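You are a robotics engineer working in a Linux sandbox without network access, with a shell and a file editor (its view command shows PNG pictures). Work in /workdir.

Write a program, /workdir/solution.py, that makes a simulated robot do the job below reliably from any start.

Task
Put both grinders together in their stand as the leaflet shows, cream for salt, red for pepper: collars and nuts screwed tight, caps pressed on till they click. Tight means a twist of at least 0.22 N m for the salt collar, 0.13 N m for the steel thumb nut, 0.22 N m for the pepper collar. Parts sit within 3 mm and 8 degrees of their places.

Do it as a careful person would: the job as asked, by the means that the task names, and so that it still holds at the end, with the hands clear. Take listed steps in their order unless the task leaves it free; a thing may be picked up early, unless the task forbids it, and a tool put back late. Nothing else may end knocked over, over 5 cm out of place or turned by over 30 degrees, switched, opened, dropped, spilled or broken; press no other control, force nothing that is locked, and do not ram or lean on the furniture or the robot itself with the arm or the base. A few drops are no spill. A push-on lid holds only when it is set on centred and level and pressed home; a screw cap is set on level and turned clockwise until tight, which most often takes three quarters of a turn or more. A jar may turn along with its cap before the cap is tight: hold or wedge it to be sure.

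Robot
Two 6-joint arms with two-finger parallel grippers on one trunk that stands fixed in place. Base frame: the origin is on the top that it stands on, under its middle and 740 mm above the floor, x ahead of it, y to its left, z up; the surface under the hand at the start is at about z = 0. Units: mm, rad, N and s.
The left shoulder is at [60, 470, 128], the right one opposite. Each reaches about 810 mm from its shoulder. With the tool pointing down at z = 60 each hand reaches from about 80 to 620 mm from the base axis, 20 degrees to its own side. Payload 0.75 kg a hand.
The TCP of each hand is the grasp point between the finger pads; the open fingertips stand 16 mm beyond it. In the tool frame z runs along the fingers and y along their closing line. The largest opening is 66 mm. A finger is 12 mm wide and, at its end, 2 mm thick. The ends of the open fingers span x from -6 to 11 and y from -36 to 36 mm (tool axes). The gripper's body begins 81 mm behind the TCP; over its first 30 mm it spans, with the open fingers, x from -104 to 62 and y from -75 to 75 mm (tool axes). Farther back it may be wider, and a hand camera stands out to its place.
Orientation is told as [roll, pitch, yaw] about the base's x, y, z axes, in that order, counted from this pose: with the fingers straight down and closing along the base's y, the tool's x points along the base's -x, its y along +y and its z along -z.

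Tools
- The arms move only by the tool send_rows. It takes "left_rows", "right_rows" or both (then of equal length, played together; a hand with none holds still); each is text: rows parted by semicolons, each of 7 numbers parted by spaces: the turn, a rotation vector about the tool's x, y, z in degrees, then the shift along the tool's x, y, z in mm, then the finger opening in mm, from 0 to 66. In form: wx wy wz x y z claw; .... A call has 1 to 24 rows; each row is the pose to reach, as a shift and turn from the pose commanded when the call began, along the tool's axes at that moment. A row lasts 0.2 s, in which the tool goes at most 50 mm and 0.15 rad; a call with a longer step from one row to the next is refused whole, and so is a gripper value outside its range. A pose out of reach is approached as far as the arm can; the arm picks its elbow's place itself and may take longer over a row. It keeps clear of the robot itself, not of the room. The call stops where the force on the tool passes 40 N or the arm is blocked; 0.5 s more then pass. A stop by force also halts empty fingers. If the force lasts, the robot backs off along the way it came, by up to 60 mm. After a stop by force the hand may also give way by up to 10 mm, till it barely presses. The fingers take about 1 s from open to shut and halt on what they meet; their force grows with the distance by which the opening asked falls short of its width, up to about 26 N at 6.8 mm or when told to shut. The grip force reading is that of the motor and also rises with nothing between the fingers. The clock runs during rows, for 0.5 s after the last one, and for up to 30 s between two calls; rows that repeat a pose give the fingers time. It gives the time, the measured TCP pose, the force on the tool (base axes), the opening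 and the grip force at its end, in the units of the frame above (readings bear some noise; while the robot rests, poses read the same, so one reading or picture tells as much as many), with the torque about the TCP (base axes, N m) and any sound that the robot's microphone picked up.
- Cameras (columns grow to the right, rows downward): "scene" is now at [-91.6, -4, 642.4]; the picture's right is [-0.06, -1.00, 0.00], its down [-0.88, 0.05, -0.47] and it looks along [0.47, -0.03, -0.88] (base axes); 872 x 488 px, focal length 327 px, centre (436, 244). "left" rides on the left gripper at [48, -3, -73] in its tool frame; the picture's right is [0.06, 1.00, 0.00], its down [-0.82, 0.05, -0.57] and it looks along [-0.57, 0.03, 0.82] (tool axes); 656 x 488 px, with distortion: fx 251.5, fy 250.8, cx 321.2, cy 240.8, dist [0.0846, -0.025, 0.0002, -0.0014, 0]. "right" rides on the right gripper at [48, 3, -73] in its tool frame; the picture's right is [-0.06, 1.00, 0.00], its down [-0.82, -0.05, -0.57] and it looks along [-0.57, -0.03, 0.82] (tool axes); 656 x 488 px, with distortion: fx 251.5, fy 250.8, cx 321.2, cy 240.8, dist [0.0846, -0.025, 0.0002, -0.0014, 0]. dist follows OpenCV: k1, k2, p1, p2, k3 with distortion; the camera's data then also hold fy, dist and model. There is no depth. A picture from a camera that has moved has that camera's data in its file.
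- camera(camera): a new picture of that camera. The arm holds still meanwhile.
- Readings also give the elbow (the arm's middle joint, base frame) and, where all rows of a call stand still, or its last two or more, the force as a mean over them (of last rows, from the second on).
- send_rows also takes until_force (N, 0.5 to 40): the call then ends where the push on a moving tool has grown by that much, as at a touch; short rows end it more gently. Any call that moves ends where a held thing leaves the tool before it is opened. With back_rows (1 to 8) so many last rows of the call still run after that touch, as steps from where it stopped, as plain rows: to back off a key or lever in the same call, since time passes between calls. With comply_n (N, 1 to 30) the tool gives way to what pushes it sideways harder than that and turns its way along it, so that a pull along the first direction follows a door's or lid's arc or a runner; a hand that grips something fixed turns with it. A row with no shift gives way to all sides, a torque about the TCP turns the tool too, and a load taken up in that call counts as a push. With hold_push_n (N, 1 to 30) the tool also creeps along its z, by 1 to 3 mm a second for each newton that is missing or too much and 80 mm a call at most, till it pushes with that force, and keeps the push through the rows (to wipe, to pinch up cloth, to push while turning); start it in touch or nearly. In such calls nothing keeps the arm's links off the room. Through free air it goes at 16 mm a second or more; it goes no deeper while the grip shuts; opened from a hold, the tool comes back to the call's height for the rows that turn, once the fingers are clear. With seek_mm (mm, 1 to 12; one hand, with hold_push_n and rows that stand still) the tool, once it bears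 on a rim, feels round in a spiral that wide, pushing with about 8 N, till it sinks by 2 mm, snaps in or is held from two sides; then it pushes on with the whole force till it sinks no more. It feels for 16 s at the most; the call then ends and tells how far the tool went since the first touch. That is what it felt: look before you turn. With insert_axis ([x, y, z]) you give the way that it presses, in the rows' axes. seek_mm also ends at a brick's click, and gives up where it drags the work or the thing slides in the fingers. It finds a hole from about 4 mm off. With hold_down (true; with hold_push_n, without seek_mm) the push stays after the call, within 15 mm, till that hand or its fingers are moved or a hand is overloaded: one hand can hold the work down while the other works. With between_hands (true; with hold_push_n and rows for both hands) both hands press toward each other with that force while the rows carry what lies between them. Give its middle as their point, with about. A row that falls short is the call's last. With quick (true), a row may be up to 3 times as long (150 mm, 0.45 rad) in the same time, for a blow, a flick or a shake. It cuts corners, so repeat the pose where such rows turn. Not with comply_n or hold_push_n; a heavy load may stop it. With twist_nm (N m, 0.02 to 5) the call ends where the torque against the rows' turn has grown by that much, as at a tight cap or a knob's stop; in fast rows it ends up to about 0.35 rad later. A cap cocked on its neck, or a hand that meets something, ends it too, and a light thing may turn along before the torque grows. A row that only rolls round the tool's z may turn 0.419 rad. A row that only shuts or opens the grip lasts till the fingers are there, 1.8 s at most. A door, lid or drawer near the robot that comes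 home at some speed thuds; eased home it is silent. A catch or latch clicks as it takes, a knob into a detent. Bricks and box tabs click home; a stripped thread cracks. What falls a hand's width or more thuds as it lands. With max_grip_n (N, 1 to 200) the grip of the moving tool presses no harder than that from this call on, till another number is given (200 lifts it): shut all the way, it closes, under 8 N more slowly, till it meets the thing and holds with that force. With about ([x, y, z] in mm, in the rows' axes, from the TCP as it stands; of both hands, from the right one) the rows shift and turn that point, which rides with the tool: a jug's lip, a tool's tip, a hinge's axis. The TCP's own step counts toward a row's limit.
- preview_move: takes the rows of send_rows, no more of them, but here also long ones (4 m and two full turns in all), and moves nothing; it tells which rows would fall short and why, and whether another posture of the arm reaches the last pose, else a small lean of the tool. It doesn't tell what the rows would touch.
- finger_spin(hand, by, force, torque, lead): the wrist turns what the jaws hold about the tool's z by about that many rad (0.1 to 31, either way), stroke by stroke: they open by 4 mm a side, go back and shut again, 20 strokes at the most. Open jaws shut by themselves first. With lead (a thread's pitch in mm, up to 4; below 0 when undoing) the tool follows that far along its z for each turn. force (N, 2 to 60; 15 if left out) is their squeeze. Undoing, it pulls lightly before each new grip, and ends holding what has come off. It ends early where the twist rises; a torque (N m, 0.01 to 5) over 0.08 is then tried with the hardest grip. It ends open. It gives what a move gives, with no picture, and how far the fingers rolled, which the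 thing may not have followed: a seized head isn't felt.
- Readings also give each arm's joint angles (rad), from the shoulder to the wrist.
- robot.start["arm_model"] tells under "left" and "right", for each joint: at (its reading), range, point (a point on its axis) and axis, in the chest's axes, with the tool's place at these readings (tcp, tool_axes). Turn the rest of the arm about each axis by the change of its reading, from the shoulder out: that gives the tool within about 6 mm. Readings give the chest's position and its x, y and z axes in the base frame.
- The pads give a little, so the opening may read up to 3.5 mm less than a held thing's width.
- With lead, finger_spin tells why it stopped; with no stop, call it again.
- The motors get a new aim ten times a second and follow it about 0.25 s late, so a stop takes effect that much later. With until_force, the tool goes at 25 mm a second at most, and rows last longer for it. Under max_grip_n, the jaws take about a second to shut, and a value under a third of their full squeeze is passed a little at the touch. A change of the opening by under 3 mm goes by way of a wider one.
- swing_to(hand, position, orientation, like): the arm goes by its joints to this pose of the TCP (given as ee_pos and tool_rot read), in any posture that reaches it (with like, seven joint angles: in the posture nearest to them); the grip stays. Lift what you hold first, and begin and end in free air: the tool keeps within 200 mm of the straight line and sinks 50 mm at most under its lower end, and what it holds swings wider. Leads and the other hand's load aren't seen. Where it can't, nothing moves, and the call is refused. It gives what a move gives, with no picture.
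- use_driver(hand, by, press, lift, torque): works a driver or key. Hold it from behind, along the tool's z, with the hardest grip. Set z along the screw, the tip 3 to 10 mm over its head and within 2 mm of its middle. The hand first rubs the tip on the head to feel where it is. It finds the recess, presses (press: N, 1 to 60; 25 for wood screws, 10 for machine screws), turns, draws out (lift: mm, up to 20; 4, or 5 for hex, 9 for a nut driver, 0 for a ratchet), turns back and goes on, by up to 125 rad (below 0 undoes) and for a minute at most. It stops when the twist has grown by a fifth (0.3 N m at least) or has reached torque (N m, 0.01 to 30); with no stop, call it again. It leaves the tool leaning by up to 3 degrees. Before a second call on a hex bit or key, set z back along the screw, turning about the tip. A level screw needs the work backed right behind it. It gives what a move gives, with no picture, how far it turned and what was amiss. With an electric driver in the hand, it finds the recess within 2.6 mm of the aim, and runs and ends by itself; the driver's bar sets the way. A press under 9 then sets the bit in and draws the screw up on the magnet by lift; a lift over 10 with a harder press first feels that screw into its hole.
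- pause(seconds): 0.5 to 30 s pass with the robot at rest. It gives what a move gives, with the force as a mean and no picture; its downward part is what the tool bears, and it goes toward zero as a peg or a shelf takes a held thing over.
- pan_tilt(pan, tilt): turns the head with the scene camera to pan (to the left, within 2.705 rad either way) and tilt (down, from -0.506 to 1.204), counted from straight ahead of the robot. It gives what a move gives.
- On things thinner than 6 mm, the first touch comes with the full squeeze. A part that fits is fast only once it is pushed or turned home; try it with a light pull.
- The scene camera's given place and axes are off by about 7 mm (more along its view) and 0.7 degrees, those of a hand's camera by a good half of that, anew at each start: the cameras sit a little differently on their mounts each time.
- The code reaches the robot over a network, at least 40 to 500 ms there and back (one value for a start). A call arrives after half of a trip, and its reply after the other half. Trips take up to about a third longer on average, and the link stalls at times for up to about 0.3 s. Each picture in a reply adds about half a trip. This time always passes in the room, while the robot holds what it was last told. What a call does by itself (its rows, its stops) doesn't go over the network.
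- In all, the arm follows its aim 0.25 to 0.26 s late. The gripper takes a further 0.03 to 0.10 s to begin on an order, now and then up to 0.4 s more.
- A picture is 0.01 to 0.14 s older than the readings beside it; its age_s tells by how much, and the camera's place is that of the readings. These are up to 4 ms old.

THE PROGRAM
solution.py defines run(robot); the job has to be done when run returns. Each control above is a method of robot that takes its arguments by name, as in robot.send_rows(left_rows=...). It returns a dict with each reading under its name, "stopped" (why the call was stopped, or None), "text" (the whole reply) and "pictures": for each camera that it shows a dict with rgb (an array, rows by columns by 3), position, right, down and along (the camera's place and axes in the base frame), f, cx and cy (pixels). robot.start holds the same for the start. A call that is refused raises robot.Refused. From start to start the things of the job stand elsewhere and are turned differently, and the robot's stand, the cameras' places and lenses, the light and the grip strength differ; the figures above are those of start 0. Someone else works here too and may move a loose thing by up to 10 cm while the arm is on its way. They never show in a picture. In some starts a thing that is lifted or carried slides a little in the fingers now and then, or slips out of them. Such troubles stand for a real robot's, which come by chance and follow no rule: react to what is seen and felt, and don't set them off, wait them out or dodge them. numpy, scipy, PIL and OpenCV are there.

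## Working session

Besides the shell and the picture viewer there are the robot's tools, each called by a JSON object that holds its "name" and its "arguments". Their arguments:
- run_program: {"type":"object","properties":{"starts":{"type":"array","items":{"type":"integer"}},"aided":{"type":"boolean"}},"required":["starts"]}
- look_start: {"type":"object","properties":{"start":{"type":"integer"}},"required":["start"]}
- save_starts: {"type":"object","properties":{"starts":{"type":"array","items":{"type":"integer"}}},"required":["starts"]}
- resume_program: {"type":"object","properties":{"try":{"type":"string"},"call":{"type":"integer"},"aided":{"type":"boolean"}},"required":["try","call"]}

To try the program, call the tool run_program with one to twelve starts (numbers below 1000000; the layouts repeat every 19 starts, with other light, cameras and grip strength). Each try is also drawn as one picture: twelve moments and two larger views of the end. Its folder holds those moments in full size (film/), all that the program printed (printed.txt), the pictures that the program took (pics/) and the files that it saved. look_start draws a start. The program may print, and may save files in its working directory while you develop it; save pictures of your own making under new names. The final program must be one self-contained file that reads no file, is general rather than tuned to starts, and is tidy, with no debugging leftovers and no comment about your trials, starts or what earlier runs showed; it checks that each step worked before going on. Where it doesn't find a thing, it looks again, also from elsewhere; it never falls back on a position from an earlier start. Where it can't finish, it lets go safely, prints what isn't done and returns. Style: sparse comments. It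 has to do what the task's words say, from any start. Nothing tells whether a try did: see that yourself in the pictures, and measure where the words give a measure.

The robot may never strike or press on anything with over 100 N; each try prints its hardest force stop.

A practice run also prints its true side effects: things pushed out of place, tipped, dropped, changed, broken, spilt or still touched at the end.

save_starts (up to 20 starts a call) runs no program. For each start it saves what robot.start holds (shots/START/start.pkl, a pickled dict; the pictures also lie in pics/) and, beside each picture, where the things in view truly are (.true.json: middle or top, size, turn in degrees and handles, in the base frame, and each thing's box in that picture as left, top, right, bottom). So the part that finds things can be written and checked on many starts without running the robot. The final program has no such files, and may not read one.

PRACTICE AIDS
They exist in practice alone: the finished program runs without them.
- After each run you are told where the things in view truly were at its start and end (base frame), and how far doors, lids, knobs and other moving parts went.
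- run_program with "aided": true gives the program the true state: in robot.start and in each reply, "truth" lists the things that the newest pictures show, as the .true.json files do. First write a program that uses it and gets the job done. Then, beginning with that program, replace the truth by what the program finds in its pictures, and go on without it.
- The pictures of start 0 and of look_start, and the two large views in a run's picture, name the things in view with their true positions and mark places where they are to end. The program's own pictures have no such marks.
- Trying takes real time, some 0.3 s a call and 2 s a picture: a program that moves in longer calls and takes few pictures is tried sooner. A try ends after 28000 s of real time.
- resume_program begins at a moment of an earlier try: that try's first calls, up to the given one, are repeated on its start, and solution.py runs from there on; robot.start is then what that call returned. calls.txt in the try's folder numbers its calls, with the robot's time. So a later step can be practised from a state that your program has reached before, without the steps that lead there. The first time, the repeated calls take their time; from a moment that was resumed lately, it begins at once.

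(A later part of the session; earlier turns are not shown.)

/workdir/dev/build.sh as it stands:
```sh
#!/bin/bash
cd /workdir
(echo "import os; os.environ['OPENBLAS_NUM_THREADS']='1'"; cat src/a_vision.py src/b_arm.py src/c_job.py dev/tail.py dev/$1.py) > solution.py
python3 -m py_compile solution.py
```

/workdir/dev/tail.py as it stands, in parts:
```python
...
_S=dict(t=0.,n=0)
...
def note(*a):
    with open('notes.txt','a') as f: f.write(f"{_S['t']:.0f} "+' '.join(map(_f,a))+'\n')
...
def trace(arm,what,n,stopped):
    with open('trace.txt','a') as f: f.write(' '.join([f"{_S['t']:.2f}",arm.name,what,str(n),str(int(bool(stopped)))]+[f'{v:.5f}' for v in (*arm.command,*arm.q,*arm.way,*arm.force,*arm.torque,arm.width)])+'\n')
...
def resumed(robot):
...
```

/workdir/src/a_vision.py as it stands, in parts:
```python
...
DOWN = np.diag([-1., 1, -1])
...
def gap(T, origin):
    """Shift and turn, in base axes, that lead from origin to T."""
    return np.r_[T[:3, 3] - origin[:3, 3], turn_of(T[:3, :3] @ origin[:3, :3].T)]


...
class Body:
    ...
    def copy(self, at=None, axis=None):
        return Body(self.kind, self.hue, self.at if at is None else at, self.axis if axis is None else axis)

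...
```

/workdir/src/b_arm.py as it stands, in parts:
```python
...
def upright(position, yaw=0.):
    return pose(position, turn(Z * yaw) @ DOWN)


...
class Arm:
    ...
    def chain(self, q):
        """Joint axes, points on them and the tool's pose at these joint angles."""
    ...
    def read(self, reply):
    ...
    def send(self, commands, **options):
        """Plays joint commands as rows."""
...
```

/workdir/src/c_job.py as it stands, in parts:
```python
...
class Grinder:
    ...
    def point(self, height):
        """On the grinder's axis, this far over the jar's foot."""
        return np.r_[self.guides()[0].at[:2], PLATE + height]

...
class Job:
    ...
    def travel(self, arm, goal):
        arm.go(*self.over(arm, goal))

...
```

```bash
cd /workdir; tail -14 runs/008_start2/notes.txt | cut -c1-260; tail -8 runs/008_start12/notes.txt | cut -c1-260; grep -h "calibration" runs/008*/notes.txt | cut -c1-200; python3 dev/sn.py 008_start2 seal; cp pics/a.png pics/b.png;  python3 dev/sn.py 008_start5 seal,collar
```

```text
128   go [ 0.7  2.5  2.3  0.1  0.7 -0.4] dq [ 0.8 -3.0 -3.9  2.1 -2.5 -0.4] F [-0.6 -0.5 -0.3] 1 
128 foot at 16.36 for 14 off [0.0 2.5]
128 inspect down 51.00 in hand [ 1.3 -0.6 59.0] ax[0.3 0.6] 0.60 target [ 0.7 -0.1 -0.1] 0.31
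131   go [-0.4 -0.2 -3.9 -0.3  0.2  0.2] dq [ 0.3  6.9  3.3  0.8 -4.4 -4.4] F [ 0.9  0.1 -2.5] 3 
133   go [ 0.1  0.5  0.3 -0.1  0.2 -0.1] dq [-1.5  2.9 -5.1  3.6  4.7 -0.5] F [-0.1  0.8 -2.4] 4 
133 check jar [-0.2 -1.3  4.7] ax[ 0.3 -0.6] 0.35
136   go [ 1.5  0.3 -0.3 -0.2 -0.3  0.2] dq [-0.1  4.1 -2.9 -6.0 -0.6 -1.4] F [0.8 2.7 0.1] 7 
136 CK pepperjar
138   go [ 0.2 -0.1 -0.8  0.2  0.3  0.1] dq [-4.6  7.3 -2.1  4.3  0.5 -4.8] F [1.3 0.2 1.0] 7 
138 pick salt seal [158.1 317.0  11.0] [0.1 0.2 0.3] 0.76
140   go [-0.6  1.4 -0.2 -0.0  0.1  0.1] dq [-3.1 -5.0  4.8  1.6  0.5 -2.1] F [-0.6  0.0  2.0] 3 
142   go [-0.2  0.2 -0.3  0.2  0.2 -0.2] dq [-0.2  3.9 -1.6  0.6  2.4 -1.0] F [-0.2 -0.1  0.7] 1 
144 gripped 46.40 [-0.0 -0.6  0.1] in hand [ 2.2 -0.1 15.8] 0.76
146   go [-81.4 229.3 -19.3  -0.5  -0.2  -0.7] dq [-136.0 -772.4  907.9    1.7 -144.6 -147.5] F [ 0.0 -0.4  1.4] 14 stopped in row 5 (left hand): the held thing left the tool; the commanded pose is now the measured one
63 CK survey
65   go [ 1.6 -0.4  0.2 -0.0  0.2 -0.3] dq [-4.5  6.2 -6.4  2.4  1.9 -9.8] F [ 0.4 -0.5  1.7] 5 
65 pick salt jar [248.8 311.5   4.0] [ 0.2  0.4 -0.5] 0.57
66   go [-0.5 -0.0 -0.3 -0.2 -0.1  0.2] dq [-0.7 -2.8  3.8  2.8 -4.4  2.1] F [ 0.2 -0.5  1.7] 4 
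67   go [ 0.4  0.2  0.6  0.2  0.0 -0.2] dq [ 1.2  1.4 -3.7 -4.3  5.3 -3.0] F [ 1.1 -1.1  1.2] 1 
69 gripped 51.30 [0.0 0.4 0.1] in hand [ 1.8 -0.0 60.6] 0.67
72   go [-2.1 -0.5  1.5 -0.0  0.0  0.2] dq [ 4.8 -2.1 -2.2  1.2  3.8  7.5] F [ 0.1  0.3 -0.8] 15 
72 inspect far 51.30 in hand [ 1.6 -0.1 60.5] ax[0.2 0.2] 0.68 target [ 2.2 -0.8  0.0] 0.13
44 calibration [(25, np.float64(0.71), np.float64(1.7)), (21, np.float64(0.45), np.float64(1.5))] [array([ 1.1, -0.3, -0.2, -1.0, -1.9, -2.7]), array([-1.9, -0.4, -0.2,  3.5,  2.4, -1.2])]
57 calibration [(29, np.float64(0.51), np.float64(1.3)), (28, np.float64(0.78), np.float64(1.7))] [array([-0.3, -0.3,  0.2,  0.8, -1.1,  0.4]), array([ 0.8, -0.4,  0.5, -2.2, -1.7, -1.9])]
53 calibration [(26, np.float64(0.79), np.float64(1.4)), (27, np.float64(0.66), np.float64(1.6))] [array([-1.6, -0.3,  1.0,  3.5, -0.5, -1.0]), array([ 1.2, -0.5,  0.1, -2.6, -1.6,  1.9])]
64 calibration [(27, np.float64(0.64), np.float64(1.9)), (25, np.float64(0.5), np.float64(9.0))] [array([ 0.1, -0.5,  0.1, -0.5, -0.9,  1.7]), array([-0.5, -0.3,  0.6,  1.4, -1.1, -0.2])]
2
20
```

View /workdir/pics/a.png

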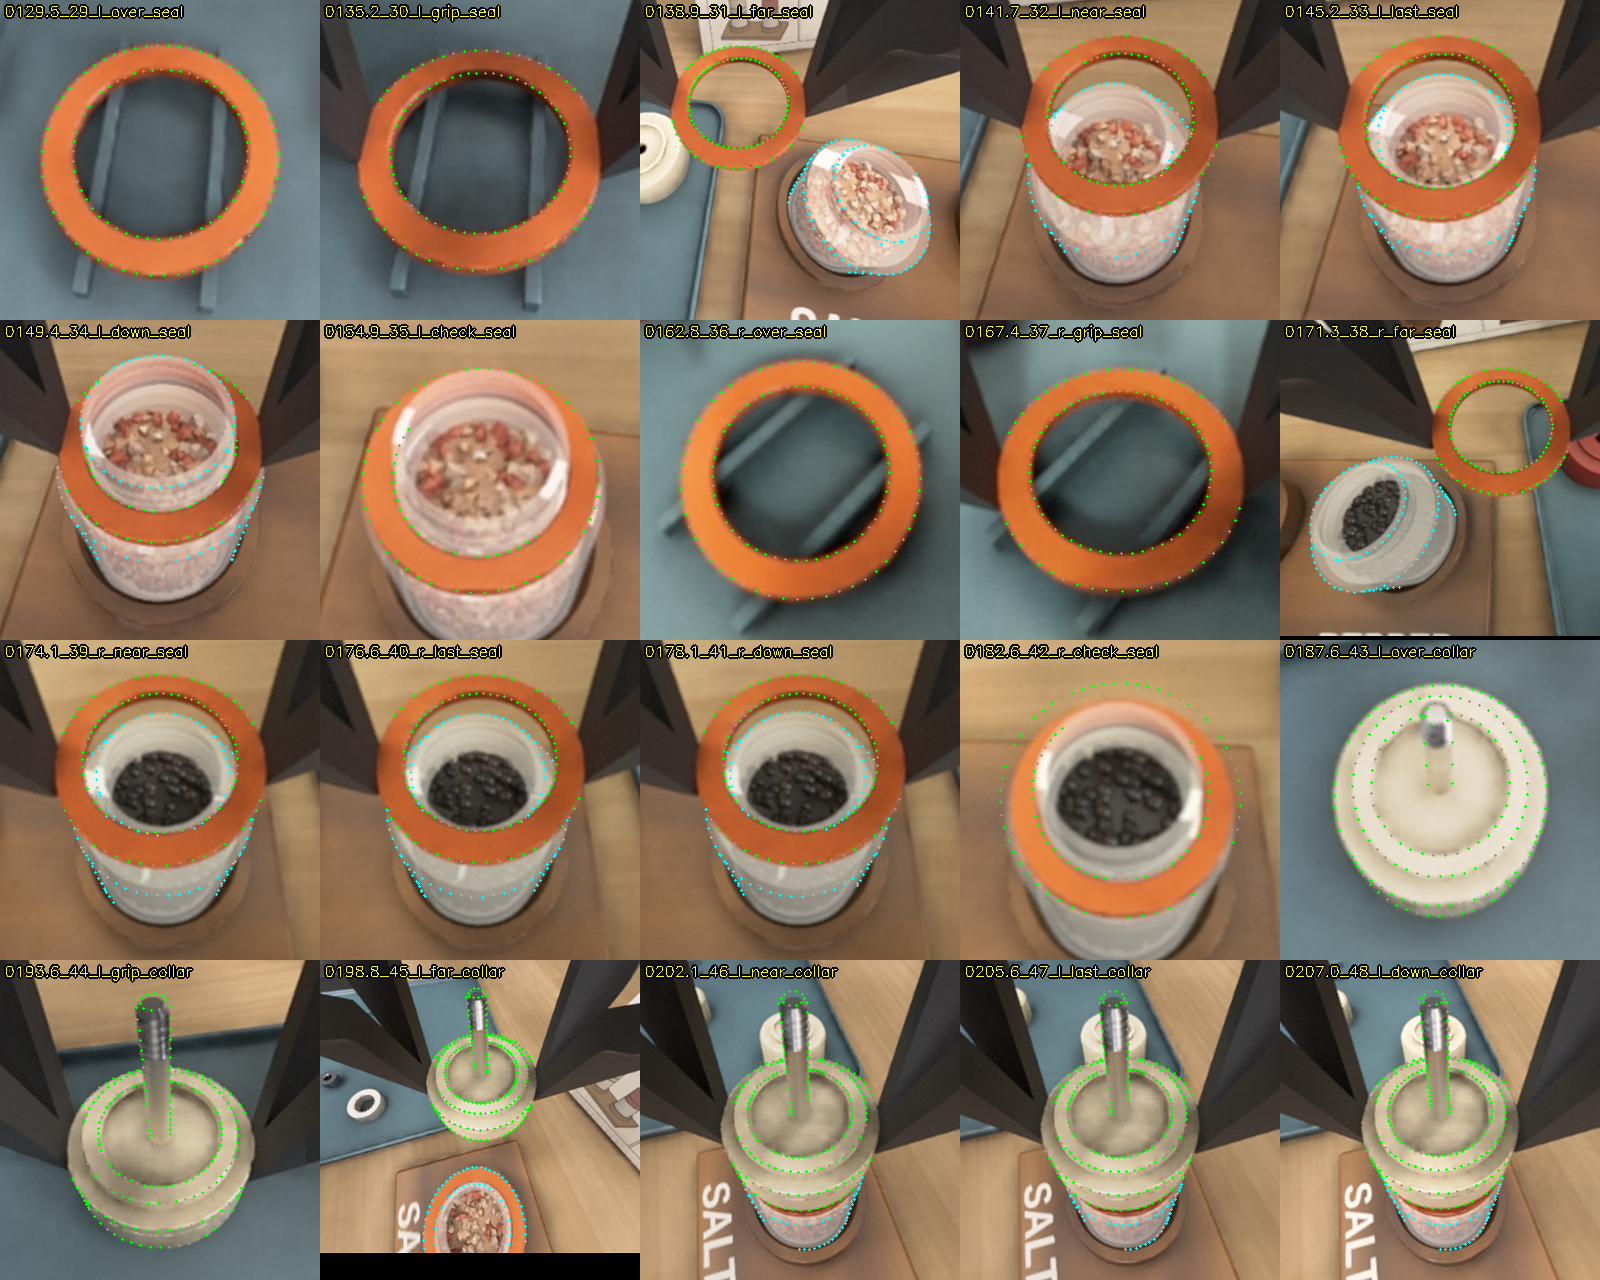

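View /workdir/pics/b.png

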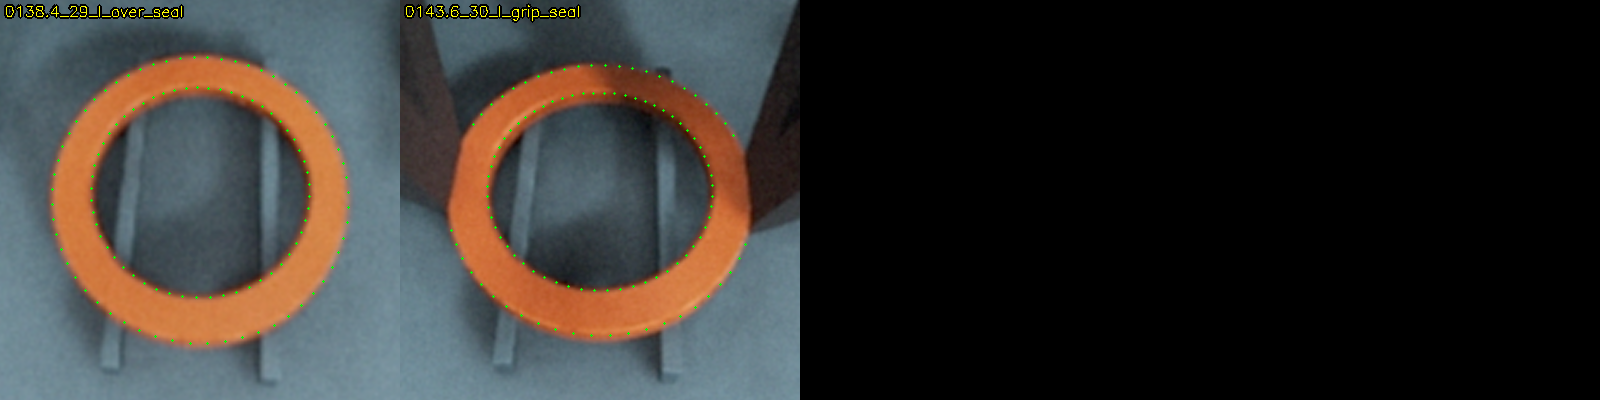

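```bash
cd /workdir; cat > dev/x3.py <<'EOF'
def run(robot):
    robot,job=resumed(robot)
    g=job.grinders[0]; arm=g.arm; out={}
    job.travel(arm,upright(g.point(150)))
    c0=arm.command.copy(); L=[]
    for d in list(np.r_[np.arange(0,30,1.5),np.arange(30,-6,-1.5)]*1e-3):
        arm.send([c0+d]); L.append(np.r_[d,arm.q-c0])
    out['ramp']=np.array(L)
    rng=np.random.default_rng(0); P=np.array([3,10,9,3,4.5,4])*1e-3
    for name,seq in (('gauss',lambda c:[c+s*(P*f+a) for s,f,a in((1,1.3,.006),(1,1.3,.006),(-1,1.2,.004),(-1,1.2,.004),(1,1.1,.002),(1,1.1,.002),(-1,1,.001),(-1,1,.001),(1,.85,0),(1,.85,0),(-1,.6,0),(0,0,0))]),
                     ('fast',lambda c:[c+s*(P*f+a) for s,f,a in((1,2,.012),(-1,2,.01),(1,1.8,.008),(-1,1.6,.006),(1,1.4,.004),(-1,1.2,.002),(1,1,0),(-1,.7,0),(0,0,0))]),
                     ('loop',lambda c:[c-(2*P+.012)*f for f in (1,1,.7,.4,.2,.07,0)])):
        L=[]
        for i in range(12):
            c=c0+rng.uniform(-.008,.008,6); arm.send(seq(c)); a=arm.q-c; arm.send([c]); L.append(np.r_[c-c0,a,arm.q-c])
        out[name]=np.array(L)
    _pk.dump(out,open('out.pkl','wb'))
EOF
dev/build.sh x3; ls runs/008_start5/ck*; awk '$2>72 && $2<75' runs/008_start5/calls.txt
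```

```text
runs/008_start5/ck_126.8_pepperjar.pkl
runs/008_start5/ck_158.2_saltseal.pkl
runs/008_start5/ck_185.5_pepperseal.pkl
runs/008_start5/ck_208.4_collar_down.pkl
runs/008_start5/ck_73.1_survey.pkl
runs/008_start5/ck_99.8_saltjar.pkl
35 73.1 s send_rows
36 73.5 s preview_move
```

{"name": "resume_program", "arguments": {"try": "runs/008_start5", "call": 35}}

```text
start 5: the program crashed; ended at 170 s after 70 calls; force stops 0; side effects: none; picture: runs/009_start5/film.png
truly, at the start (base frame, mm): grinder stand middle [192.0, -17.0, 15.0], turned -95.0 degrees; rock salt jar middle [241.0, 309.0, 43.0], turned -93.0 degrees; jar seal middle [146.0, 314.0, 13.0], turned -93.0 degrees; ring burr middle [122.0, 158.0, 11.0], turned -93.0 degrees; cone burr middle [86.0, 200.0, 11.0], turned -93.0 degrees; salt twist head middle [232.0, 153.0, 21.0], turned -93.0 degrees; nylon washer middle [52.0, 242.0, 13.0], turned -93.0 degrees; peppercorn jar middle [243.0, -355.0, 43.0], turned -94.0 degrees; jar seal middle [148.0, -348.0, 13.0], turned -94.0 degrees; ring burr middle [144.0, -190.0, 11.0], turned -94.0 degrees; cone burr middle [103.0, -227.0, 11.0], turned -94.0 degrees; pepper twist head middle [254.0, -199.0, 21.0], turned -94.0 degrees; nylon washer middle [64.0, -264.0, 13.0], turned -94.0 degrees; salt collar middle [236.0, 231.0, 34.0], turned -93.0 degrees; steel thumb nut middle [56.0, 319.0, 10.0], turned -93.0 degrees; salt dust cap middle [151.0, 236.0, 15.0], turned -93.0 degrees
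truly, at the end (base frame, mm): grinder stand middle [192.0, -17.0, 15.0], turned -95.0 degrees; rock salt jar middle [241.0, 309.0, 43.0], turned -93.0 degrees; jar seal middle [146.0, 314.0, 13.0], turned -93.0 degrees; ring burr middle [122.0, 158.0, 11.0], turned -93.0 degrees; cone burr middle [86.0, 200.0, 11.0], turned -93.0 degrees; salt twist head middle [232.0, 153.0, 21.0], turned -93.0 degrees; nylon washer middle [52.0, 242.0, 13.0], turned -93.0 degrees; peppercorn jar middle [243.0, -355.0, 43.0], turned -94.0 degrees; jar seal middle [148.0, -348.0, 13.0], turned -94.0 degrees; ring burr middle [144.0, -190.0, 11.0], turned -94.0 degrees; cone burr middle [103.0, -227.0, 11.0], turned -94.0 degrees; pepper twist head middle [254.0, -199.0, 21.0], turned -94.0 degrees; nylon washer middle [64.0, -264.0, 13.0], turned -94.0 degrees; salt collar middle [236.0, 231.0, 34.0], turned -93.0 degrees; steel thumb nut middle [56.0, 319.0, 10.0], turned -93.0 degrees; salt dust cap middle [151.0, 236.0, 15.0], turned -93.0 degrees
Traceback (most recent call last):
  File "solution.py", line 915, in run
    c=c0+rng.uniform(-.008,.008,6); arm.send(seq(c)); a=arm.q-c; arm.send([c]); L.append(np.r_[c-c0,a,arm.q-c])
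                                    ~~~~~~~~^^^^^^^^
  File "solution.py", line 494, in send
    reply = self.read(self.robot.send_rows(**{self.name + '_rows': '; '.join(rows)}, **options))
                      ~~~~~~~~~~~~~~~~~~~~^^^^^^^^^^^^^^^^^^^^^^^^^^^^^^^^^^^^^^^^^^^^^^^^^^^^^
  File "solution.py", line 877, in g
    r=f(**kw)
Refused: row 2 steps farther than a row can; nothing moved
```

```bash
cd /workdir; python3 - <<'EOF'
import numpy as np
np.set_printoptions(precision=1,suppress=True,linewidth=200)
R=[l.split() for l in open('runs/009_start5/trace.txt')]
A=np.array([[float(x) for x in r[5:]] for r in R]); t=[r[0] for r in R]
c0=A[0,:6]
for i,(tt,a) in enumerate(zip(t,A)):
    if i<45: print(tt,np.round((a[0]-c0[0])*1e3,1),(a[6:12]-c0)*1e3, a[18:21], a[21:24]*100)
    else: print(tt,(a[6:12]-a[:6])*1e3)
EOF
```

```text
75.70 0.0 [-0.4  8.   9.4  5.8 -0.6 -3.6] [-0.9  4.1 -1.3] [-7. -2. -3.]
76.70 0.0 [-0.6  8.5  8.4  5.8  0.  -3.8] [-1.8  4.  -1.1] [-7. -2. -2.]
77.80 1.5 [ 0.1  9.7  6.5  5.8  0.7 -3.2] [-0.2  1.5  0.8] [-3.  3.  0.]
78.70 3.0 [ 2.7 10.6  9.2  5.2 -0.8 -0.3] [ 0.7 -2.   1.1] [3. 4. 4.]
79.70 4.5 [ 3.2 10.8  9.5  6.2 -1.   0.1] [-0.8  0.7  0.6] [-8. -6.  0.]
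80.60 6.0 [ 2.9 13.3 11.3  7.   5.4 -1. ] [-0.7  2.5  0.2] [-5. -5. -1.]
81.60 7.5 [ 6.7 12.9 11.8  7.1  5.4  2.7] [ 0.1 -0.2  0. ] [ 2. -3. -2.]
82.60 9.0 [ 7.7 12.9 13.2  8.1  5.  12.7] [-0.3 -0.4 -0.1] [-1. -2.  0.]
83.50 10.5 [ 9.7 18.8 12.5  8.6 12.5 14.9] [-0.3  0.2 -1. ] [-5. -3.  1.]
84.50 12.0 [10.9 18.6 13.2  8.6 12.  14. ] [-0.2  0.7  0.3] [-4. -1. -2.]
85.50 13.5 [11.4 19.2 13.8  9.9 13.2 14.4] [0.2 0.3 0.9] [ 5. -1.  2.]
86.40 15.0 [14.  21.7 16.3 10.3 18.  17.1] [-0.4  2.3  0.2] [-7. -5.  0.]
87.40 16.5 [14.6 24.4 15.9 13.6 18.6 17.5] [-0.2 -0.3  0.6] [-2. -3. -4.]
88.40 18.0 [17.4 24.5 25.5 12.7 16.1 19.8] [ 0.5 -1.5  1. ] [ 8.  0. -1.]
89.30 19.5 [18.1 25.7 24.  15.4 21.3 19.1] [-0.2  1.6 -0.5] [-9. -3. -4.]
90.30 21.0 [19.1 26.7 25.4 17.2 20.5 21. ] [0.1 1.  0.3] [ 2. -2.  2.]
91.40 22.5 [20.4 26.8 25.2 17.2 20.6 22.3] [ 0.7 -0.2  2. ] [ 6. -1. -1.]
92.40 24.0 [21.1 30.2 25.4 26.8 19.8 21. ] [0.3 0.3 0.4] [-3. -5. -2.]
93.40 25.5 [21.2 35.8 25.3 27.4 27.1 22. ] [-0.5  0.7  0.1] [-5. -1.  0.]
94.40 27.0 [24.6 35.  29.9 27.1 25.2 25.5] [ 1.  -1.2  1.3] [6. 0. 1.]
95.40 28.5 [25.6 34.6 31.  27.8 25.8 26.5] [-0.6  1.6 -0.6] [-6.  1. -1.]
96.40 30.0 [29.9 38.7 28.2 28.4 38.1 28.4] [ 0.5  1.1 -0.6] [-5. -1.  3.]
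97.30 28.5 [30.  39.8 29.2 28.4 36.1 28.6] [-0.4  0.3  0.6] [ 6.  6. -1.]
98.30 27.0 [30.1 40.2 29.  28.4 36.  28.7] [-0.6  0.6  0.3] [ 7.  4. -1.]
99.20 25.5 [25.6 39.9 29.  27.8 28.7 22.5] [ 0.1  0.4 -0.1] [ 8. -1.  2.]
100.20 24.0 [24.6 40.6 29.3 26.8 20.2 21.7] [ 0.7 -1.3  0.4] [ 5.  5. -1.]
101.20 22.5 [24.7 40.  29.8 24.9 19.6 22.1] [-1.1  2.6 -1.3] [-8. -2.  2.]
102.20 21.0 [22.8 39.3 30.2 24.7 19.8 20.3] [-0.9  0.6 -0.6] [-9. -1.  1.]
103.20 19.5 [23.  39.2 30.5 20.9 18.6 21. ] [ 0.5 -1.2 -0.2] [4. 5. 3.]
104.20 18.0 [19.9 40.3 28.5 20.7 19.4 17.8] [-0.4  0.1 -1.2] [-5. -2. -2.]
105.10 16.5 [18.6 38.2 30.9 20.  14.7 18.7] [-0.1 -1.5 -1.2] [6. 5. 2.]
106.10 15.0 [17.2 39.1 28.5 19.9 16.2 17.3] [ 0.4  1.6 -2. ] [-4. -1. -1.]
107.00 13.5 [17.  38.6 28.4 12.3 13.5 16. ] [-0.6 -0.8 -1.4] [ 7.  7. -4.]
108.10 12.0 [16.9 37.8 23.3 12.1 13.  15.8] [-0.1  1.3 -2.3] [-8. -1.  2.]
109.20 10.5 [12.7 38.7 17.5 12.9 15.  13.2] [-0.4 -0.3 -0.7] [3. 1. 4.]
110.10 9.0 [11.4 37.3 16.5 11.9 12.7 10.1] [-0.6  0.1 -2. ] [-3.  1. -1.]
111.10 7.5 [10.1 37.7 12.8 12.6 14.1 10.6] [-0.8 -0.1 -1.3] [-6. -1.  0.]
112.00 6.0 [10.1 37.1 10.1  5.7 12.1  9.2] [-0.5 -0.4 -1.5] [ 8. -2. -2.]
113.00 4.5 [ 7.7 37.3  9.7  7.1  7.6  8.7] [-0.1 -1.5 -0.9] [-4. -2.  2.]
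114.00 3.0 [ 3.9 37.   4.1  7.  13.2  4.6] [ 0.4  0.  -0.9] [-4.  0. -1.]
114.90 1.5 [ 3.9 34.5  6.6  3.5  0.7  5.1] [ 0.  -2.7 -2.1] [-1.  3.  2.]
115.90 0.0 [ 3.7 33.4  7.6  4.1 -1.1  4.9] [ 0.2 -2.7 -0.7] [-3.  5.  0.]
117.00 -1.5 [ 2.7 32.   6.8 -4.2  0.6  4.6] [ 0.7 -3.4  0. ] [9. 6. 2.]
118.00 -3.0 [ 0.2 30.7  6.  -1.8 -2.   1.8] [ 0.  -1.  -1.2] [-4. -3. -4.]
119.10 -4.5 [-0.8 24.6  7.8 -4.9 -8.2  0.9] [ 0.  -2.4 -0.5] [0. 4. 1.]
122.30 [ 1.2 19.6  2.2 -0.8 -2.4  3.3]
123.30 [ 1.1 19.2  2.7 -0.8 -2.6  3.3]
126.50 [-1.8 18.4 11.   1.5 -4.7 -3.8]
127.50 [-0.5 18.5 11.5  1.6 -5.2 -2.4]
130.70 [-0.2 14.5  9.6  2.6 -2.1  2.5]
131.60 [-0.2 14.5  9.6  2.6 -2.1  2.5]
134.90 [-0.6 16.3 11.3  0.4 -4.9 -2.3]
135.80 [-0.3 16.5 10.3  0.4 -4.  -2.1]
139.00 [ 2.3 17.1 13.5 -1.8 -5.4  3.5]
140.00 [ 2.5 16.6 14.2 -1.8 -5.7  3.7]
143.10 [ 2.3 22.1 -6.1  1.   5.8  2.7]
144.10 [ 2.3 22.1 -6.1  1.   5.8  2.7]
147.30 [ 3.3 25.1  6.9  1.8  0.  -1.2]
148.30 [ 3.8 23.8  6.9 -0.1  0.7 -0.6]
151.50 [ 7.5 21.4  3.2 -0.9  6.8  7. ]
152.50 [ 6.2 20.9  3.6 -0.6  6.   7.7]
155.70 [ 2.  11.5  8.8 -0.8  1.3  3.8]
156.70 [ 2.  11.8  8.  -0.8  1.9  3.9]
160.00 [-0.4 12.5 25.4 -0.5 -9.1 -2.1]
160.90 [-0.4 12.4 25.2 -0.5 -8.8 -2.1]
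164.10 [ 0.5 10.5 11.2  0.4 -3.7 -1.1]
165.10 [ 0.5 10.8 10.7  0.4 -3.5 -1. ]
168.30 [ 1.5 17.1 14.2 -0.1 -1.3  3.9]
169.30 [ 1.7 16.6 14.4 -0.1 -0.9  4. ]
```

```bash
cd /workdir; cat > dev/x3.py <<'EOF'
def run(robot):
    robot,job=resumed(robot)
    g=job.grinders[0]; arm=g.arm; out={}
    job.travel(arm,upright(g.point(150)))
    a0=arm.angles.copy(); q0=arm.q.copy(); T0=arm.chain(q0)[2]
    def show(tag,r):
        arm.read(r); note(tag,(arm.angles-a0)*1e3,(arm.q-q0)*1e3,gap(arm.chain(arm.q)[2],T0)*[1,1,1,1e3,1e3,1e3],'F',arm.force,'T',arm.torque*100)
    for tag,rows,n in (('still','0 0 0 0 0 0 66',4),('tinyshift','0 0 0 0 0 0.01 66',8),('tinyturn','0 0 0.001 0 0 0 66',8),('shift.3','0 0 0 0 0 0.3 66',8),('shift1.5','0 0 0 0 0 1.5 66',12),('turn.1','0.1 0 0 0 0 0 66',10),
        ('shift1.5x2','0 0 0 0 0 1.5 66; 0 0 0 0 0 1.5 66',8)):
        for i in range(n): show(tag,robot.send_rows(left_rows=rows))
    T=arm.chain(arm.q)[2]
    for i in range(8):
        show('swing',robot.swing_to(hand='left',position=(T[:3,3]+Z*i*.5).tolist(),orientation=Rotation.from_matrix(T[:3,:3]@DOWN).as_euler('xyz').tolist()))
    note(_S['last']['text'])
EOF
dev/build.sh x3
```

```text
(no output)
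```

{"name": "resume_program", "arguments": {"try": "runs/008_start5", "call": 35}}

```text
start 5: the program ran to its end; ended at 142 s after 67 calls; force stops 0; side effects: none; picture: runs/010_start5/film.png
truly, at the start (base frame, mm): grinder stand middle [192.0, -17.0, 15.0], turned -95.0 degrees; rock salt jar middle [241.0, 309.0, 43.0], turned -93.0 degrees; jar seal middle [146.0, 314.0, 13.0], turned -93.0 degrees; ring burr middle [122.0, 158.0, 11.0], turned -93.0 degrees; cone burr middle [86.0, 200.0, 11.0], turned -93.0 degrees; salt twist head middle [232.0, 153.0, 21.0], turned -93.0 degrees; nylon washer middle [52.0, 242.0, 13.0], turned -93.0 degrees; peppercorn jar middle [243.0, -355.0, 43.0], turned -94.0 degrees; jar seal middle [148.0, -348.0, 13.0], turned -94.0 degrees; ring burr middle [144.0, -190.0, 11.0], turned -94.0 degrees; cone burr middle [103.0, -227.0, 11.0], turned -94.0 degrees; pepper twist head middle [254.0, -199.0, 21.0], turned -94.0 degrees; nylon washer middle [64.0, -264.0, 13.0], turned -94.0 degrees; salt collar middle [236.0, 231.0, 34.0], turned -93.0 degrees; steel thumb nut middle [56.0, 319.0, 10.0], turned -93.0 degrees; salt dust cap middle [151.0, 236.0, 15.0], turned -93.0 degrees
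truly, at the end (base frame, mm): grinder stand middle [192.0, -17.0, 15.0], turned -95.0 degrees; rock salt jar middle [241.0, 309.0, 43.0], turned -93.0 degrees; jar seal middle [146.0, 314.0, 13.0], turned -93.0 degrees; ring burr middle [122.0, 158.0, 11.0], turned -93.0 degrees; cone burr middle [86.0, 200.0, 11.0], turned -93.0 degrees; salt twist head middle [232.0, 153.0, 21.0], turned -93.0 degrees; nylon washer middle [52.0, 242.0, 13.0], turned -93.0 degrees; peppercorn jar middle [243.0, -355.0, 43.0], turned -94.0 degrees; jar seal middle [148.0, -348.0, 13.0], turned -94.0 degrees; ring burr middle [144.0, -190.0, 11.0], turned -94.0 degrees; cone burr middle [103.0, -227.0, 11.0], turned -94.0 degrees; pepper twist head middle [254.0, -199.0, 21.0], turned -94.0 degrees; nylon washer middle [64.0, -264.0, 13.0], turned -94.0 degrees; salt collar middle [236.0, 231.0, 34.0], turned -93.0 degrees; steel thumb nut middle [56.0, 319.0, 10.0], turned -93.0 degrees; salt dust cap middle [151.0, 236.0, 15.0], turned -93.0 degrees
```

```bash
cd /workdir; cat runs/010_start5/notes.txt | cut -c1-220
```

```text
76   go [-0.8 -1.7  3.1 -0.3  0.1  0.0] dq [  1.6   0.4 -11.0   2.8   5.6   2.3] F [-0.9  4.1 -1.3] 9 
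77 still [ 0.0  0.0 -2.0  0.0  0.0  0.0] [ 0.1  0.7 -1.4  0.0  0.7  0.1] [-0.0 -0.2  0.1  0.0  0.0 -0.0] F [-1.9  4.0 -1.1] T [-7.0 -2.0 -1.0]
78 still [ 0.0  0.0 -2.0  0.0  0.0  0.0] [-0.0  1.1 -2.4  0.0  1.3 -0.1] [ 0.1 -0.3  0.2  0.0 -0.0  0.0] F [-0.6  2.6  0.2] T [-7.0  5.0 -3.0]
79 still [ 0.0  0.0 -2.0  0.0  0.0  0.0] [ 0.0  1.5 -3.0  0.0  1.5 -0.0] [ 0.1 -0.4  0.2  0.0 -0.0  0.0] F [-0.4  1.5 -0.7] T [-6.0  1.0 -3.0]
80 still [ 0.0  0.0 -4.0  0.0  0.0  0.0] [ 0.1  1.8 -3.5  0.0  1.7  0.0] [ 0.1 -0.5  0.2  0.0 -0.0 -0.0] F [-1.3  2.1 -0.5] T [-8.0  2.0  5.0]
81 tinyshift [ 0.0  0.0 -4.0  0.0  0.0  0.0] [-0.1  1.9 -4.0  0.0  2.0 -0.2] [ 0.2 -0.5  0.3  0.0  0.0 -0.0] F [-0.7  1.5 -0.5] T [-7.0  2.0  3.0]
82 tinyshift [ 0.0  2.0 -4.0  0.0  0.0  0.0] [ 0.1  3.0 -5.3  0.0  2.3 -0.0] [ 0.2 -0.8  0.2 -0.0 -0.0  0.0] F [-0.6  1.6 -1.3] T [-3.0  2.0 -3.0]
82 tinyshift [ 0.0  2.0 -4.0  0.0  0.0  0.0] [ 0.1  3.4 -5.9  0.0  2.5  0.0] [ 0.2 -0.9  0.2  0.0 -0.0  0.0] F [-0.5  2.6 -0.7] T [-3.0  0.0  0.0]
84 tinyshift [ 0.0  2.0 -5.0  0.0  0.0  0.0] [ 0.1  3.4 -5.9  0.0  2.5  0.0] [ 0.2 -0.9  0.2  0.0 -0.0 -0.0] F [-1.5  2.7 -1.2] T [-5.0 -1.0  2.0]
84 tinyshift [ 0.0  2.0 -5.0  0.0  0.0  0.0] [ 0.2  3.7 -6.4  0.0  2.7  0.1] [ 0.2 -1.0  0.2  0.0 -0.0  0.0] F [ 0.1  2.2 -0.9] T [-6.0  2.0  2.0]
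86 tinyshift [ 0.0  2.0 -5.0 -1.0  2.0  0.0] [ 0.1  4.2 -7.2  0.0  3.0 -0.1] [ 0.3 -1.1  0.2  0.0 -0.0 -0.0] F [ 0.1  1.8 -0.5] T [-3.0  2.0  0.0]
86 tinyshift [ 0.0  2.0 -5.0 -1.0  2.0  0.0] [ 0.1  4.2 -7.2  0.0  3.0 -0.1] [ 0.3 -1.1  0.2  0.0 -0.0 -0.0] F [-0.5  2.2 -0.7] T [-5.0 -1.0  0.0]
87 tinyshift [ 0.0  2.0 -5.0 -1.0  2.0  0.0] [ 0.1  4.2 -7.2  0.0  3.0 -0.1] [ 0.3 -1.1  0.2  0.0 -0.0 -0.0] F [-1.4  0.8  0.7] T [-2.0  2.0  1.0]
88 tinyturn [ 0.0  2.0 -5.0 -1.0  2.0  0.0] [ 0.1  4.6 -7.4  0.0  2.8 -0.0] [ 0.3 -1.2  0.1  0.0 -0.0  0.0] F [ 0.0  1.5 -0.6] T [-1.0  2.0  0.0]
89 tinyturn [ 0.0  4.0 -7.0 -1.0  2.0  0.0] [ 0.1  4.6 -7.4  0.0  2.8 -0.0] [ 0.3 -1.2  0.1  0.0 -0.0 -0.0] F [-0.9  1.2 -0.2] T ax[0.0 0.0]
90 tinyturn [ 0.0  4.0 -7.0 -1.0  2.0  0.0] [ 0.2  4.9 -8.0  0.0  3.0  0.0] [ 0.3 -1.3  0.1  0.0 -0.0  0.0] F [-0.9  0.8 -2.0] T [0.0 1.0 1.0]
91 tinyturn [ 0.0  4.0 -7.0 -1.0  2.0  0.0] [ 0.2  4.9 -8.0  0.0  3.0  0.0] [ 0.3 -1.3  0.1  0.0 -0.0  0.0] F [-0.4  0.6 -0.6] T [-3.0  5.0  3.0]
92 tinyturn [ 0.0  4.0 -7.0 -1.0  2.0  0.0] [ 0.2  4.9 -7.7  0.0  2.7  0.0] [ 0.3 -1.3 -0.0  0.0 -0.0  0.0] F [-1.1  1.3 -1.3] T [-3.0  1.0  1.0]
93 tinyturn [ 0.0  4.0 -7.0 -1.0  2.0  0.0] [-0.0  5.1 -7.8  0.0  2.8 -0.2] [ 0.4 -1.3 -0.0  0.0 -0.0 -0.0] F [-0.9  1.1 -0.1] T [-3.0 -1.0  2.0]
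94 tinyturn [ 0.0  4.0 -7.0 -1.0  2.0  0.0] [-0.2  5.5 -8.8  0.0  3.3 -0.4] [ 0.5 -1.4  0.1 -0.0 -0.0  0.0] F [-0.2  0.7  0.1] T [-2.0  0.0  2.0]
95 tinyturn [ 0.0  4.0 -7.0 -1.0  2.0  0.0] [-0.2  5.5 -8.6  0.0  3.0 -0.3] [ 0.5 -1.4  0.0 -0.0 -0.0 -0.0] F [-0.6  2.3  0.0] T [-5.0  1.0  1.0]
96 shift.3 [ 0.0  4.0 -7.0 -1.0  2.0  0.0] [-0.2  5.5 -8.6  0.0  3.0 -0.3] [ 0.5 -1.4  0.0 -0.0 -0.0 -0.0] F [0.0 0.6 0.9] T [ 0.0  3.0 -4.0]
97 shift.3 [ 0.0  4.0 -7.0 -1.0  2.0  0.0] [-0.2  5.5 -8.3  0.0  2.7 -0.3] [ 0.5 -1.4 -0.1  0.0 -0.0  0.0] F [ 0.2 -0.7  0.8] T [3.0 4.0 1.0]
98 shift.3 [ 0.0  4.0 -4.0 -1.0  0.0  0.0] [ 0.6  6.2 -6.2 -0.6  2.0  0.6] [ 0.2 -1.2 -1.0  2.0 -0.0  0.1] F [ 0.1 -2.0  1.1] T [ 8.0  5.0 -2.0]
99 shift.3 [ 0.0  4.0  0.0 -1.0 -4.0  0.0] [ 0.3  6.2 -2.8 -0.6 -1.4  0.6] [ 0.3 -1.1 -2.0  2.0 -0.0  0.1] F [ 0.3 -1.8  0.5] T [ 5.0  5.0 -2.0]
100 shift.3 [ 0.0  4.0  0.0 -1.0 -4.0  0.0] [ 0.3  5.9 -1.7 -0.6 -2.2  0.5] [ 0.3 -1.0 -2.2  2.0 -0.0  0.1] F [ 1.0 -2.2  0.9] T [0.0 2.0 2.0]
101 shift.3 [ 0.0  4.0  0.0 -1.0 -4.0  0.0] [ 0.3  5.9 -1.4 -0.6 -2.5  0.6] [ 0.3 -1.0 -2.3  2.0 -0.0  0.1] F [-0.2 -0.2  0.8] T [ 3.0  2.0 -3.0]
102 shift.3 [ 0.0  4.0  5.0 -1.0 -9.0  0.0] [ 0.5  6.1  3.3 -1.6 -7.9 -0.8] [ 0.4 -1.0 -3.8  2.0 -1.0 -1.9] F [ 0.9 -1.4  0.4] T [5.0 0.0 1.0]
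103 shift.3 [  0.0   4.0   5.0  -1.0 -10.0   0.0] [ 0.4  5.8  4.1 -1.6 -8.4 -0.9] [ 0.4 -0.9 -3.9  2.0 -1.0 -1.9] F [ 0.4 -2.4  0.1] T [ 2.0  0.0 -2.0]
104 shift1.5 [ -2.0   4.0  10.0  -1.0 -12.0   0.0] [ -1.0   6.2   8.4  -1.9 -12.2   0.1] [ 1.0 -0.5 -5.4  3.0 -1.0  0.2] F [ 0.9 -1.7  0.6] T [5.0 4.0 3.0]
105 shift1.5 [ -2.0   4.0  14.0  -1.0 -17.0   0.0] [ -1.0   5.1  13.9  -1.6 -17.4   0.3] [ 0.9 -0.3 -6.5  2.0 -1.0  0.1] F [ 0.1 -1.3 -0.1] T [5.0 2.0 1.0]
106 shift1.5 [ -2.0   4.0  16.0  -1.0 -21.0   0.0] [ -1.0   5.2  15.3  -1.1 -20.9   0.3] [ 0.9 -0.7 -7.0 -0.0 -1.0  0.0] F [ 0.7 -0.8  0.3] T [ 2.0  2.0 -1.0]
107 shift1.5 [ -2.0   4.0  19.0  -1.0 -26.0   0.0] [ -0.6   5.3  18.3  -2.0 -24.2   1.0] [ 0.9 -0.7 -7.9 -0.0 -2.0 -0.0] F [ 0.2 -0.5  1.8] T [ 2.0  4.0 -2.0]
108 shift1.5 [ -2.0   4.0  21.0  -1.0 -28.0   0.0] [ -0.7   5.1  19.9  -1.7 -26.6   1.0] [ 0.9 -0.8 -8.3 -1.0 -2.0 -0.1] F [ 0.4 -1.0  0.9] T [ 3.0  3.0 -1.0]
109 shift1.5 [ -2.0   4.0  26.0  -1.0 -33.0   0.0] [ -1.5   6.2  24.3  -1.8 -32.0   0.5] [  1.3  -0.8 -10.1  -1.0  -2.0  -0.1] F [ 0.0 -1.1  0.2] T [7.0 3.0 1.0]
110 shift1.5 [ -2.0   4.0  33.0  -1.0 -40.0   0.0] [ -1.6   6.2  31.2  -1.8 -39.0   0.8] [  1.3  -0.6 -12.2  -1.0  -2.0  -0.1] F [-0.1 -0.7  0.7] T [ 6.0  5.0 -2.0]
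111 shift1.5 [ -2.0   4.0  35.0  -1.0 -45.0   0.0] [ -1.7   7.2  31.3  -1.2 -42.0   0.7] [  1.4  -1.2 -12.7  -3.0  -2.0  -0.2] F [ 0.0 -0.8  1.4] T [3.0 6.0 0.0]
112 shift1.5 [ -2.0   4.0  35.0  -1.0 -49.0   0.0] [ -1.3   6.0  34.3  -2.0 -48.2   1.3] [  1.5  -1.7 -13.0  -7.0  -3.9  -0.4] F [-0.7  0.2  0.6] T [ 5.0  0.0 -1.0]
113 shift1.5 [ -2.0   4.0  40.0  -1.0 -51.0   0.0] [ -2.2   6.2  38.6  -0.7 -50.4  -1.6] [  1.5  -1.1 -14.4  -5.0  -1.9  -2.3] F [ 0.6 -1.4  0.4] T [ 3.0  3.0 -2.0]
114 shift1.5 [ -2.0   5.0  47.0  -1.0 -58.0   0.0] [ -2.4   6.6  46.4  -1.0 -57.6  -1.2] [  1.5  -0.7 -16.9  -4.0  -1.9  -2.2] F [-0.2 -0.1  0.4] T [ 5.0  2.0 -2.0]
115 shift1.5 [ -2.0   5.0  49.0  -1.0 -61.0   0.0] [ -2.2   6.7  47.9  -0.7 -60.1  -0.9] [  1.4  -0.9 -17.4  -5.0  -1.9  -2.3] F [ 0.7 -0.5  1.7] T [ 3.0  1.0 -1.0]
116 turn.1 [ -2.0   5.0  54.0  -1.0 -65.0   0.0] [ -1.9   6.5  53.6  -1.1 -64.6  -0.2] [  1.2  -0.5 -19.0  -4.0  -1.9  -2.2] F [ 0.2 -0.1  1.3] T [4.0 2.0 0.0]
117 turn.1 [ -2.0   5.0  54.0  -1.0 -65.0   0.0] [ -1.9   6.3  54.7  -1.1 -65.4  -0.3] [  1.2  -0.4 -19.2  -4.0  -1.9  -2.2] F [-0.6  0.2  0.4] T [ 8.0  2.0 -6.0]
118 turn.1 [ -2.0   5.0  54.0  -1.0 -65.0   0.0] [ -2.0   6.0  55.7  -1.1 -66.3  -0.3] [  1.2  -0.3 -19.4  -4.0  -1.9  -2.2] F [ 0.0 -1.0  0.6] T [ 1.0  3.0 -8.0]
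119 turn.1 [ -2.0   5.0  57.0  -1.0 -72.0   0.0] [ -1.3   6.5  58.0  -0.8 -69.9   0.5] [  0.9  -0.6 -20.3  -5.0  -1.9  -2.3] F [ 0.6 -1.0  0.6] T [-1.0  0.0 -2.0]
120 turn.1 [ -2.0   5.0  57.0  -1.0 -72.0   0.0] [ -1.4   6.2  58.8  -0.8 -70.4   0.5] [  0.9  -0.5 -20.4  -5.0  -1.9  -2.3] F [ 0.2 -1.3 -0.4] T [5.0 0.0 0.0]
121 turn.1 [ -2.0   5.0  59.0  -1.0 -72.0   0.0] [ -1.4   5.9  59.6  -0.8 -70.9   0.5] [  0.9  -0.4 -20.5  -5.0  -1.9  -2.3] F [0.4 0.2 1.4] T [ 3.0  3.0 -4.0]
122 turn.1 [ -2.0   5.0  59.0  -1.0 -72.0   0.0] [ -1.3   6.6  58.8  -1.1 -69.9   0.6] [  0.9  -0.4 -20.6  -4.0  -1.9  -2.2] F [-0.3 -0.5  0.0] T [-2.0  5.0  1.0]
123 turn.1 [ -4.0   5.0  71.0   0.0 -86.0   0.0] [ -2.5   6.1  72.4  -0.3 -85.9   0.1] [  1.2  -0.2 -24.4  -7.0  -1.9  -2.4] F [ 0.9 -2.4  0.2] T [7.0 3.0 1.0]
124 turn.1 [ -6.0   5.0  73.0   0.0 -87.0  -2.0] [ -4.4   6.4  72.2  -0.3 -86.2  -1.8] [  2.1  -0.0 -24.5  -7.0  -1.9  -2.4] F [ 1.3 -2.5 -0.6] T [5.0 0.0 3.0]
124 turn.1 [ -6.0   5.0  73.0   0.0 -87.0  -2.0] [ -5.1   6.4  72.3  -0.3 -86.2  -2.5] [  2.4   0.1 -24.5  -7.0  -1.9  -2.4] F [ 0.3 -2.5  1.2] T [ 7.0 -2.0  2.0]
126 shift1.5x2 [ -6.0   5.0  75.0   0.0 -91.0  -4.0] [ -5.3   7.3  73.9  -0.3 -88.7  -2.5] [  2.5  -0.0 -25.4  -7.0  -1.9  -2.4] F [ 1.1 -2.5  0.7] T [ 3.0 -4.0 -2.0]
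127 shift1.5x2 [ -6.0   5.0  77.0   0.0 -94.0  -4.0] [ -5.7   6.6  76.0   0.9 -94.0  -3.1] [  2.6  -0.5 -25.7 -11.0  -1.9  -2.6] F [ 1.2 -1.3  1.2] T [ 9.0  3.0 -1.0]
128 shift1.5x2 [ -6.0   4.0  78.0   0.0 -98.0  -4.0] [ -4.9   6.2  77.3  -0.8 -96.4  -1.9] [  2.6  -0.7 -25.9 -12.0  -3.8  -2.7] F [ 0.7 -1.8 -0.1] T [8.0 2.0 2.0]
129 shift1.5x2 [  -6.0    4.0   80.0    0.0 -101.0   -4.0] [ -5.2   6.2  78.6  -0.2 -99.7  -2.2] [  2.7  -1.0 -26.3 -14.0  -3.8  -2.8] F [ 0.6 -1.8  0.8] T [ 9.0 -1.0  1.0]
130 shift1.5x2 [  -6.0    4.0   82.0    0.0 -106.0   -4.0] [  -5.7    4.9   82.3    1.0 -105.9   -2.8] [  2.8  -1.3 -26.8 -18.0  -3.8  -3.1] F [-0.2 -1.0  1.5] T [ 6.0 -1.0 -2.0]
132 shift1.5x2 [  -6.0    4.0   92.0    0.0 -113.0   -4.0] [  -5.1    6.1   91.9   -0.3 -113.0   -3.4] [  2.5  -0.4 -30.2 -14.0  -3.8  -4.8] F [-0.7 -0.9  0.1] T [2.0 2.0 1.0]
133 shift1.5x2 [  -6.0    4.0   99.0    0.0 -120.0   -4.0] [  -6.3    6.1   99.0    1.6 -119.5   -4.5] [  2.5   0.1 -32.3 -14.0  -1.8  -4.8] F [ 0.6 -0.8  1.0] T [ 3.0 -1.0 -1.0]
134 shift1.5x2 [  -7.0    4.0   99.0    0.0 -120.0   -4.0] [  -7.4    6.2   99.6    1.6 -120.1   -3.6] [  3.0   0.3 -32.5 -14.0  -1.8  -2.8] F [-0.1 -0.3  0.0] T [ 3.0 -1.0  0.0]
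135 swing [  -7.0    9.0  101.0    0.0 -120.0   -4.0] [  -6.1    9.7  101.5   -0.0 -120.8   -3.7] [  2.6   0.5 -34.7  -9.0  -1.9  -4.5] F [-0.2 -0.6  1.2] T [ 0.0 -1.0 -1.0]
136 swing [  -7.0    9.0  101.0    0.0 -120.0   -4.0] [  -6.3   10.8  100.9    0.4 -119.0   -4.0] [  2.6   0.7 -35.0  -7.0  -0.9  -4.4] F [-0.3 -0.4  1.4] T [ 2.0 -1.0 -4.0]
137 swing [  -7.0   10.0  101.0    0.0 -119.0   -4.0] [  -6.1   11.2  101.5   -0.3 -118.2   -3.5] [  2.5   1.0 -35.4  -5.0  -0.9  -4.3] F [-1.0  1.7  0.3] T [-5.0  2.0 -1.0]
138 swing [  -7.0   10.0  101.0    0.0 -119.0   -4.0] [  -6.3   12.6  100.1    0.1 -115.9   -3.8] [  2.5   1.1 -35.6  -3.0   0.0  -4.2] F [-0.1  1.7 -0.2] T [ 1.0  1.0 -1.0]
139 swing [  -7.0   10.0  101.0    0.0 -117.0   -4.0] [  -6.3   11.5  102.0    0.1 -116.8   -3.7] [  2.4   1.4 -35.7  -3.0   0.0  -4.2] F [-1.1  2.2 -0.4] T [-4.0 -1.0  1.0]
140 swing [  -7.0   10.0  101.0    0.0 -115.0   -4.0] [  -6.5   12.8  100.4    0.1 -113.3   -4.0] [  2.4   1.7 -35.8   0.0   1.0  -4.0] F [-0.7  2.1  0.0] T [-3.0  0.0 -2.0]
141 swing [  -7.0   10.0  101.0    0.0 -115.0   -4.0] [  -6.5   12.9  100.6    0.1 -113.6   -4.0] [  2.4   1.7 -35.9   0.0   1.0  -4.0] F [-0.4  1.2  1.0] T [-6.0  1.0 -1.0]
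142 swing [  -7.0   10.0  101.0    0.0 -112.0   -4.0] [  -5.9   13.3   99.6   -1.1 -109.1   -1.2] [  2.2   2.3 -35.8   4.0   0.9  -1.8] F [-0.4  2.5 -0.1] T [-5.0 -4.0  0.0]
142 time: 141.7
left_ee_pos: [207.4, 31.8, 131.1]
left_tool_rot: [0.018, -0.056, -0.014]
left_ft_force: [-0.4, 2.5, -0.1]
left_torque: [-0.05, -0.04, 0.0]
left_grip_width: 66.1
left_grip_force: 0.1
left_joint angles: [1.271, 0.38, 0.0, 1.37, -0.058, 1.389, 1.265]
left_elbow: [109.1, 311.0, 384.0]
right_ee_pos: [190.1, -286.8, 168.7]
right_tool_rot: [-0.005, -0.002, 0.0]
right_ft_force: [0.1, -0.7, 1.0]
right_torque: [0.01, 0.03, -0.02]
right_grip_width: 66.1
right_grip_force: 0.1
right_joint angles: [0.956, -0.424, 0.0, 2.187, -0.003, 1.382, 0.955]
right_elbow: [20.0, -525.9, 426.2]
chest position: [0.0, -0.1, 128.1]
chest axes: [[1.0, 0.0, 0.0], [0.0, 1.0, 0.0], [0.0, 0.0, 1.0]]
head pan, tilt: [-0.14, 1.138]
```

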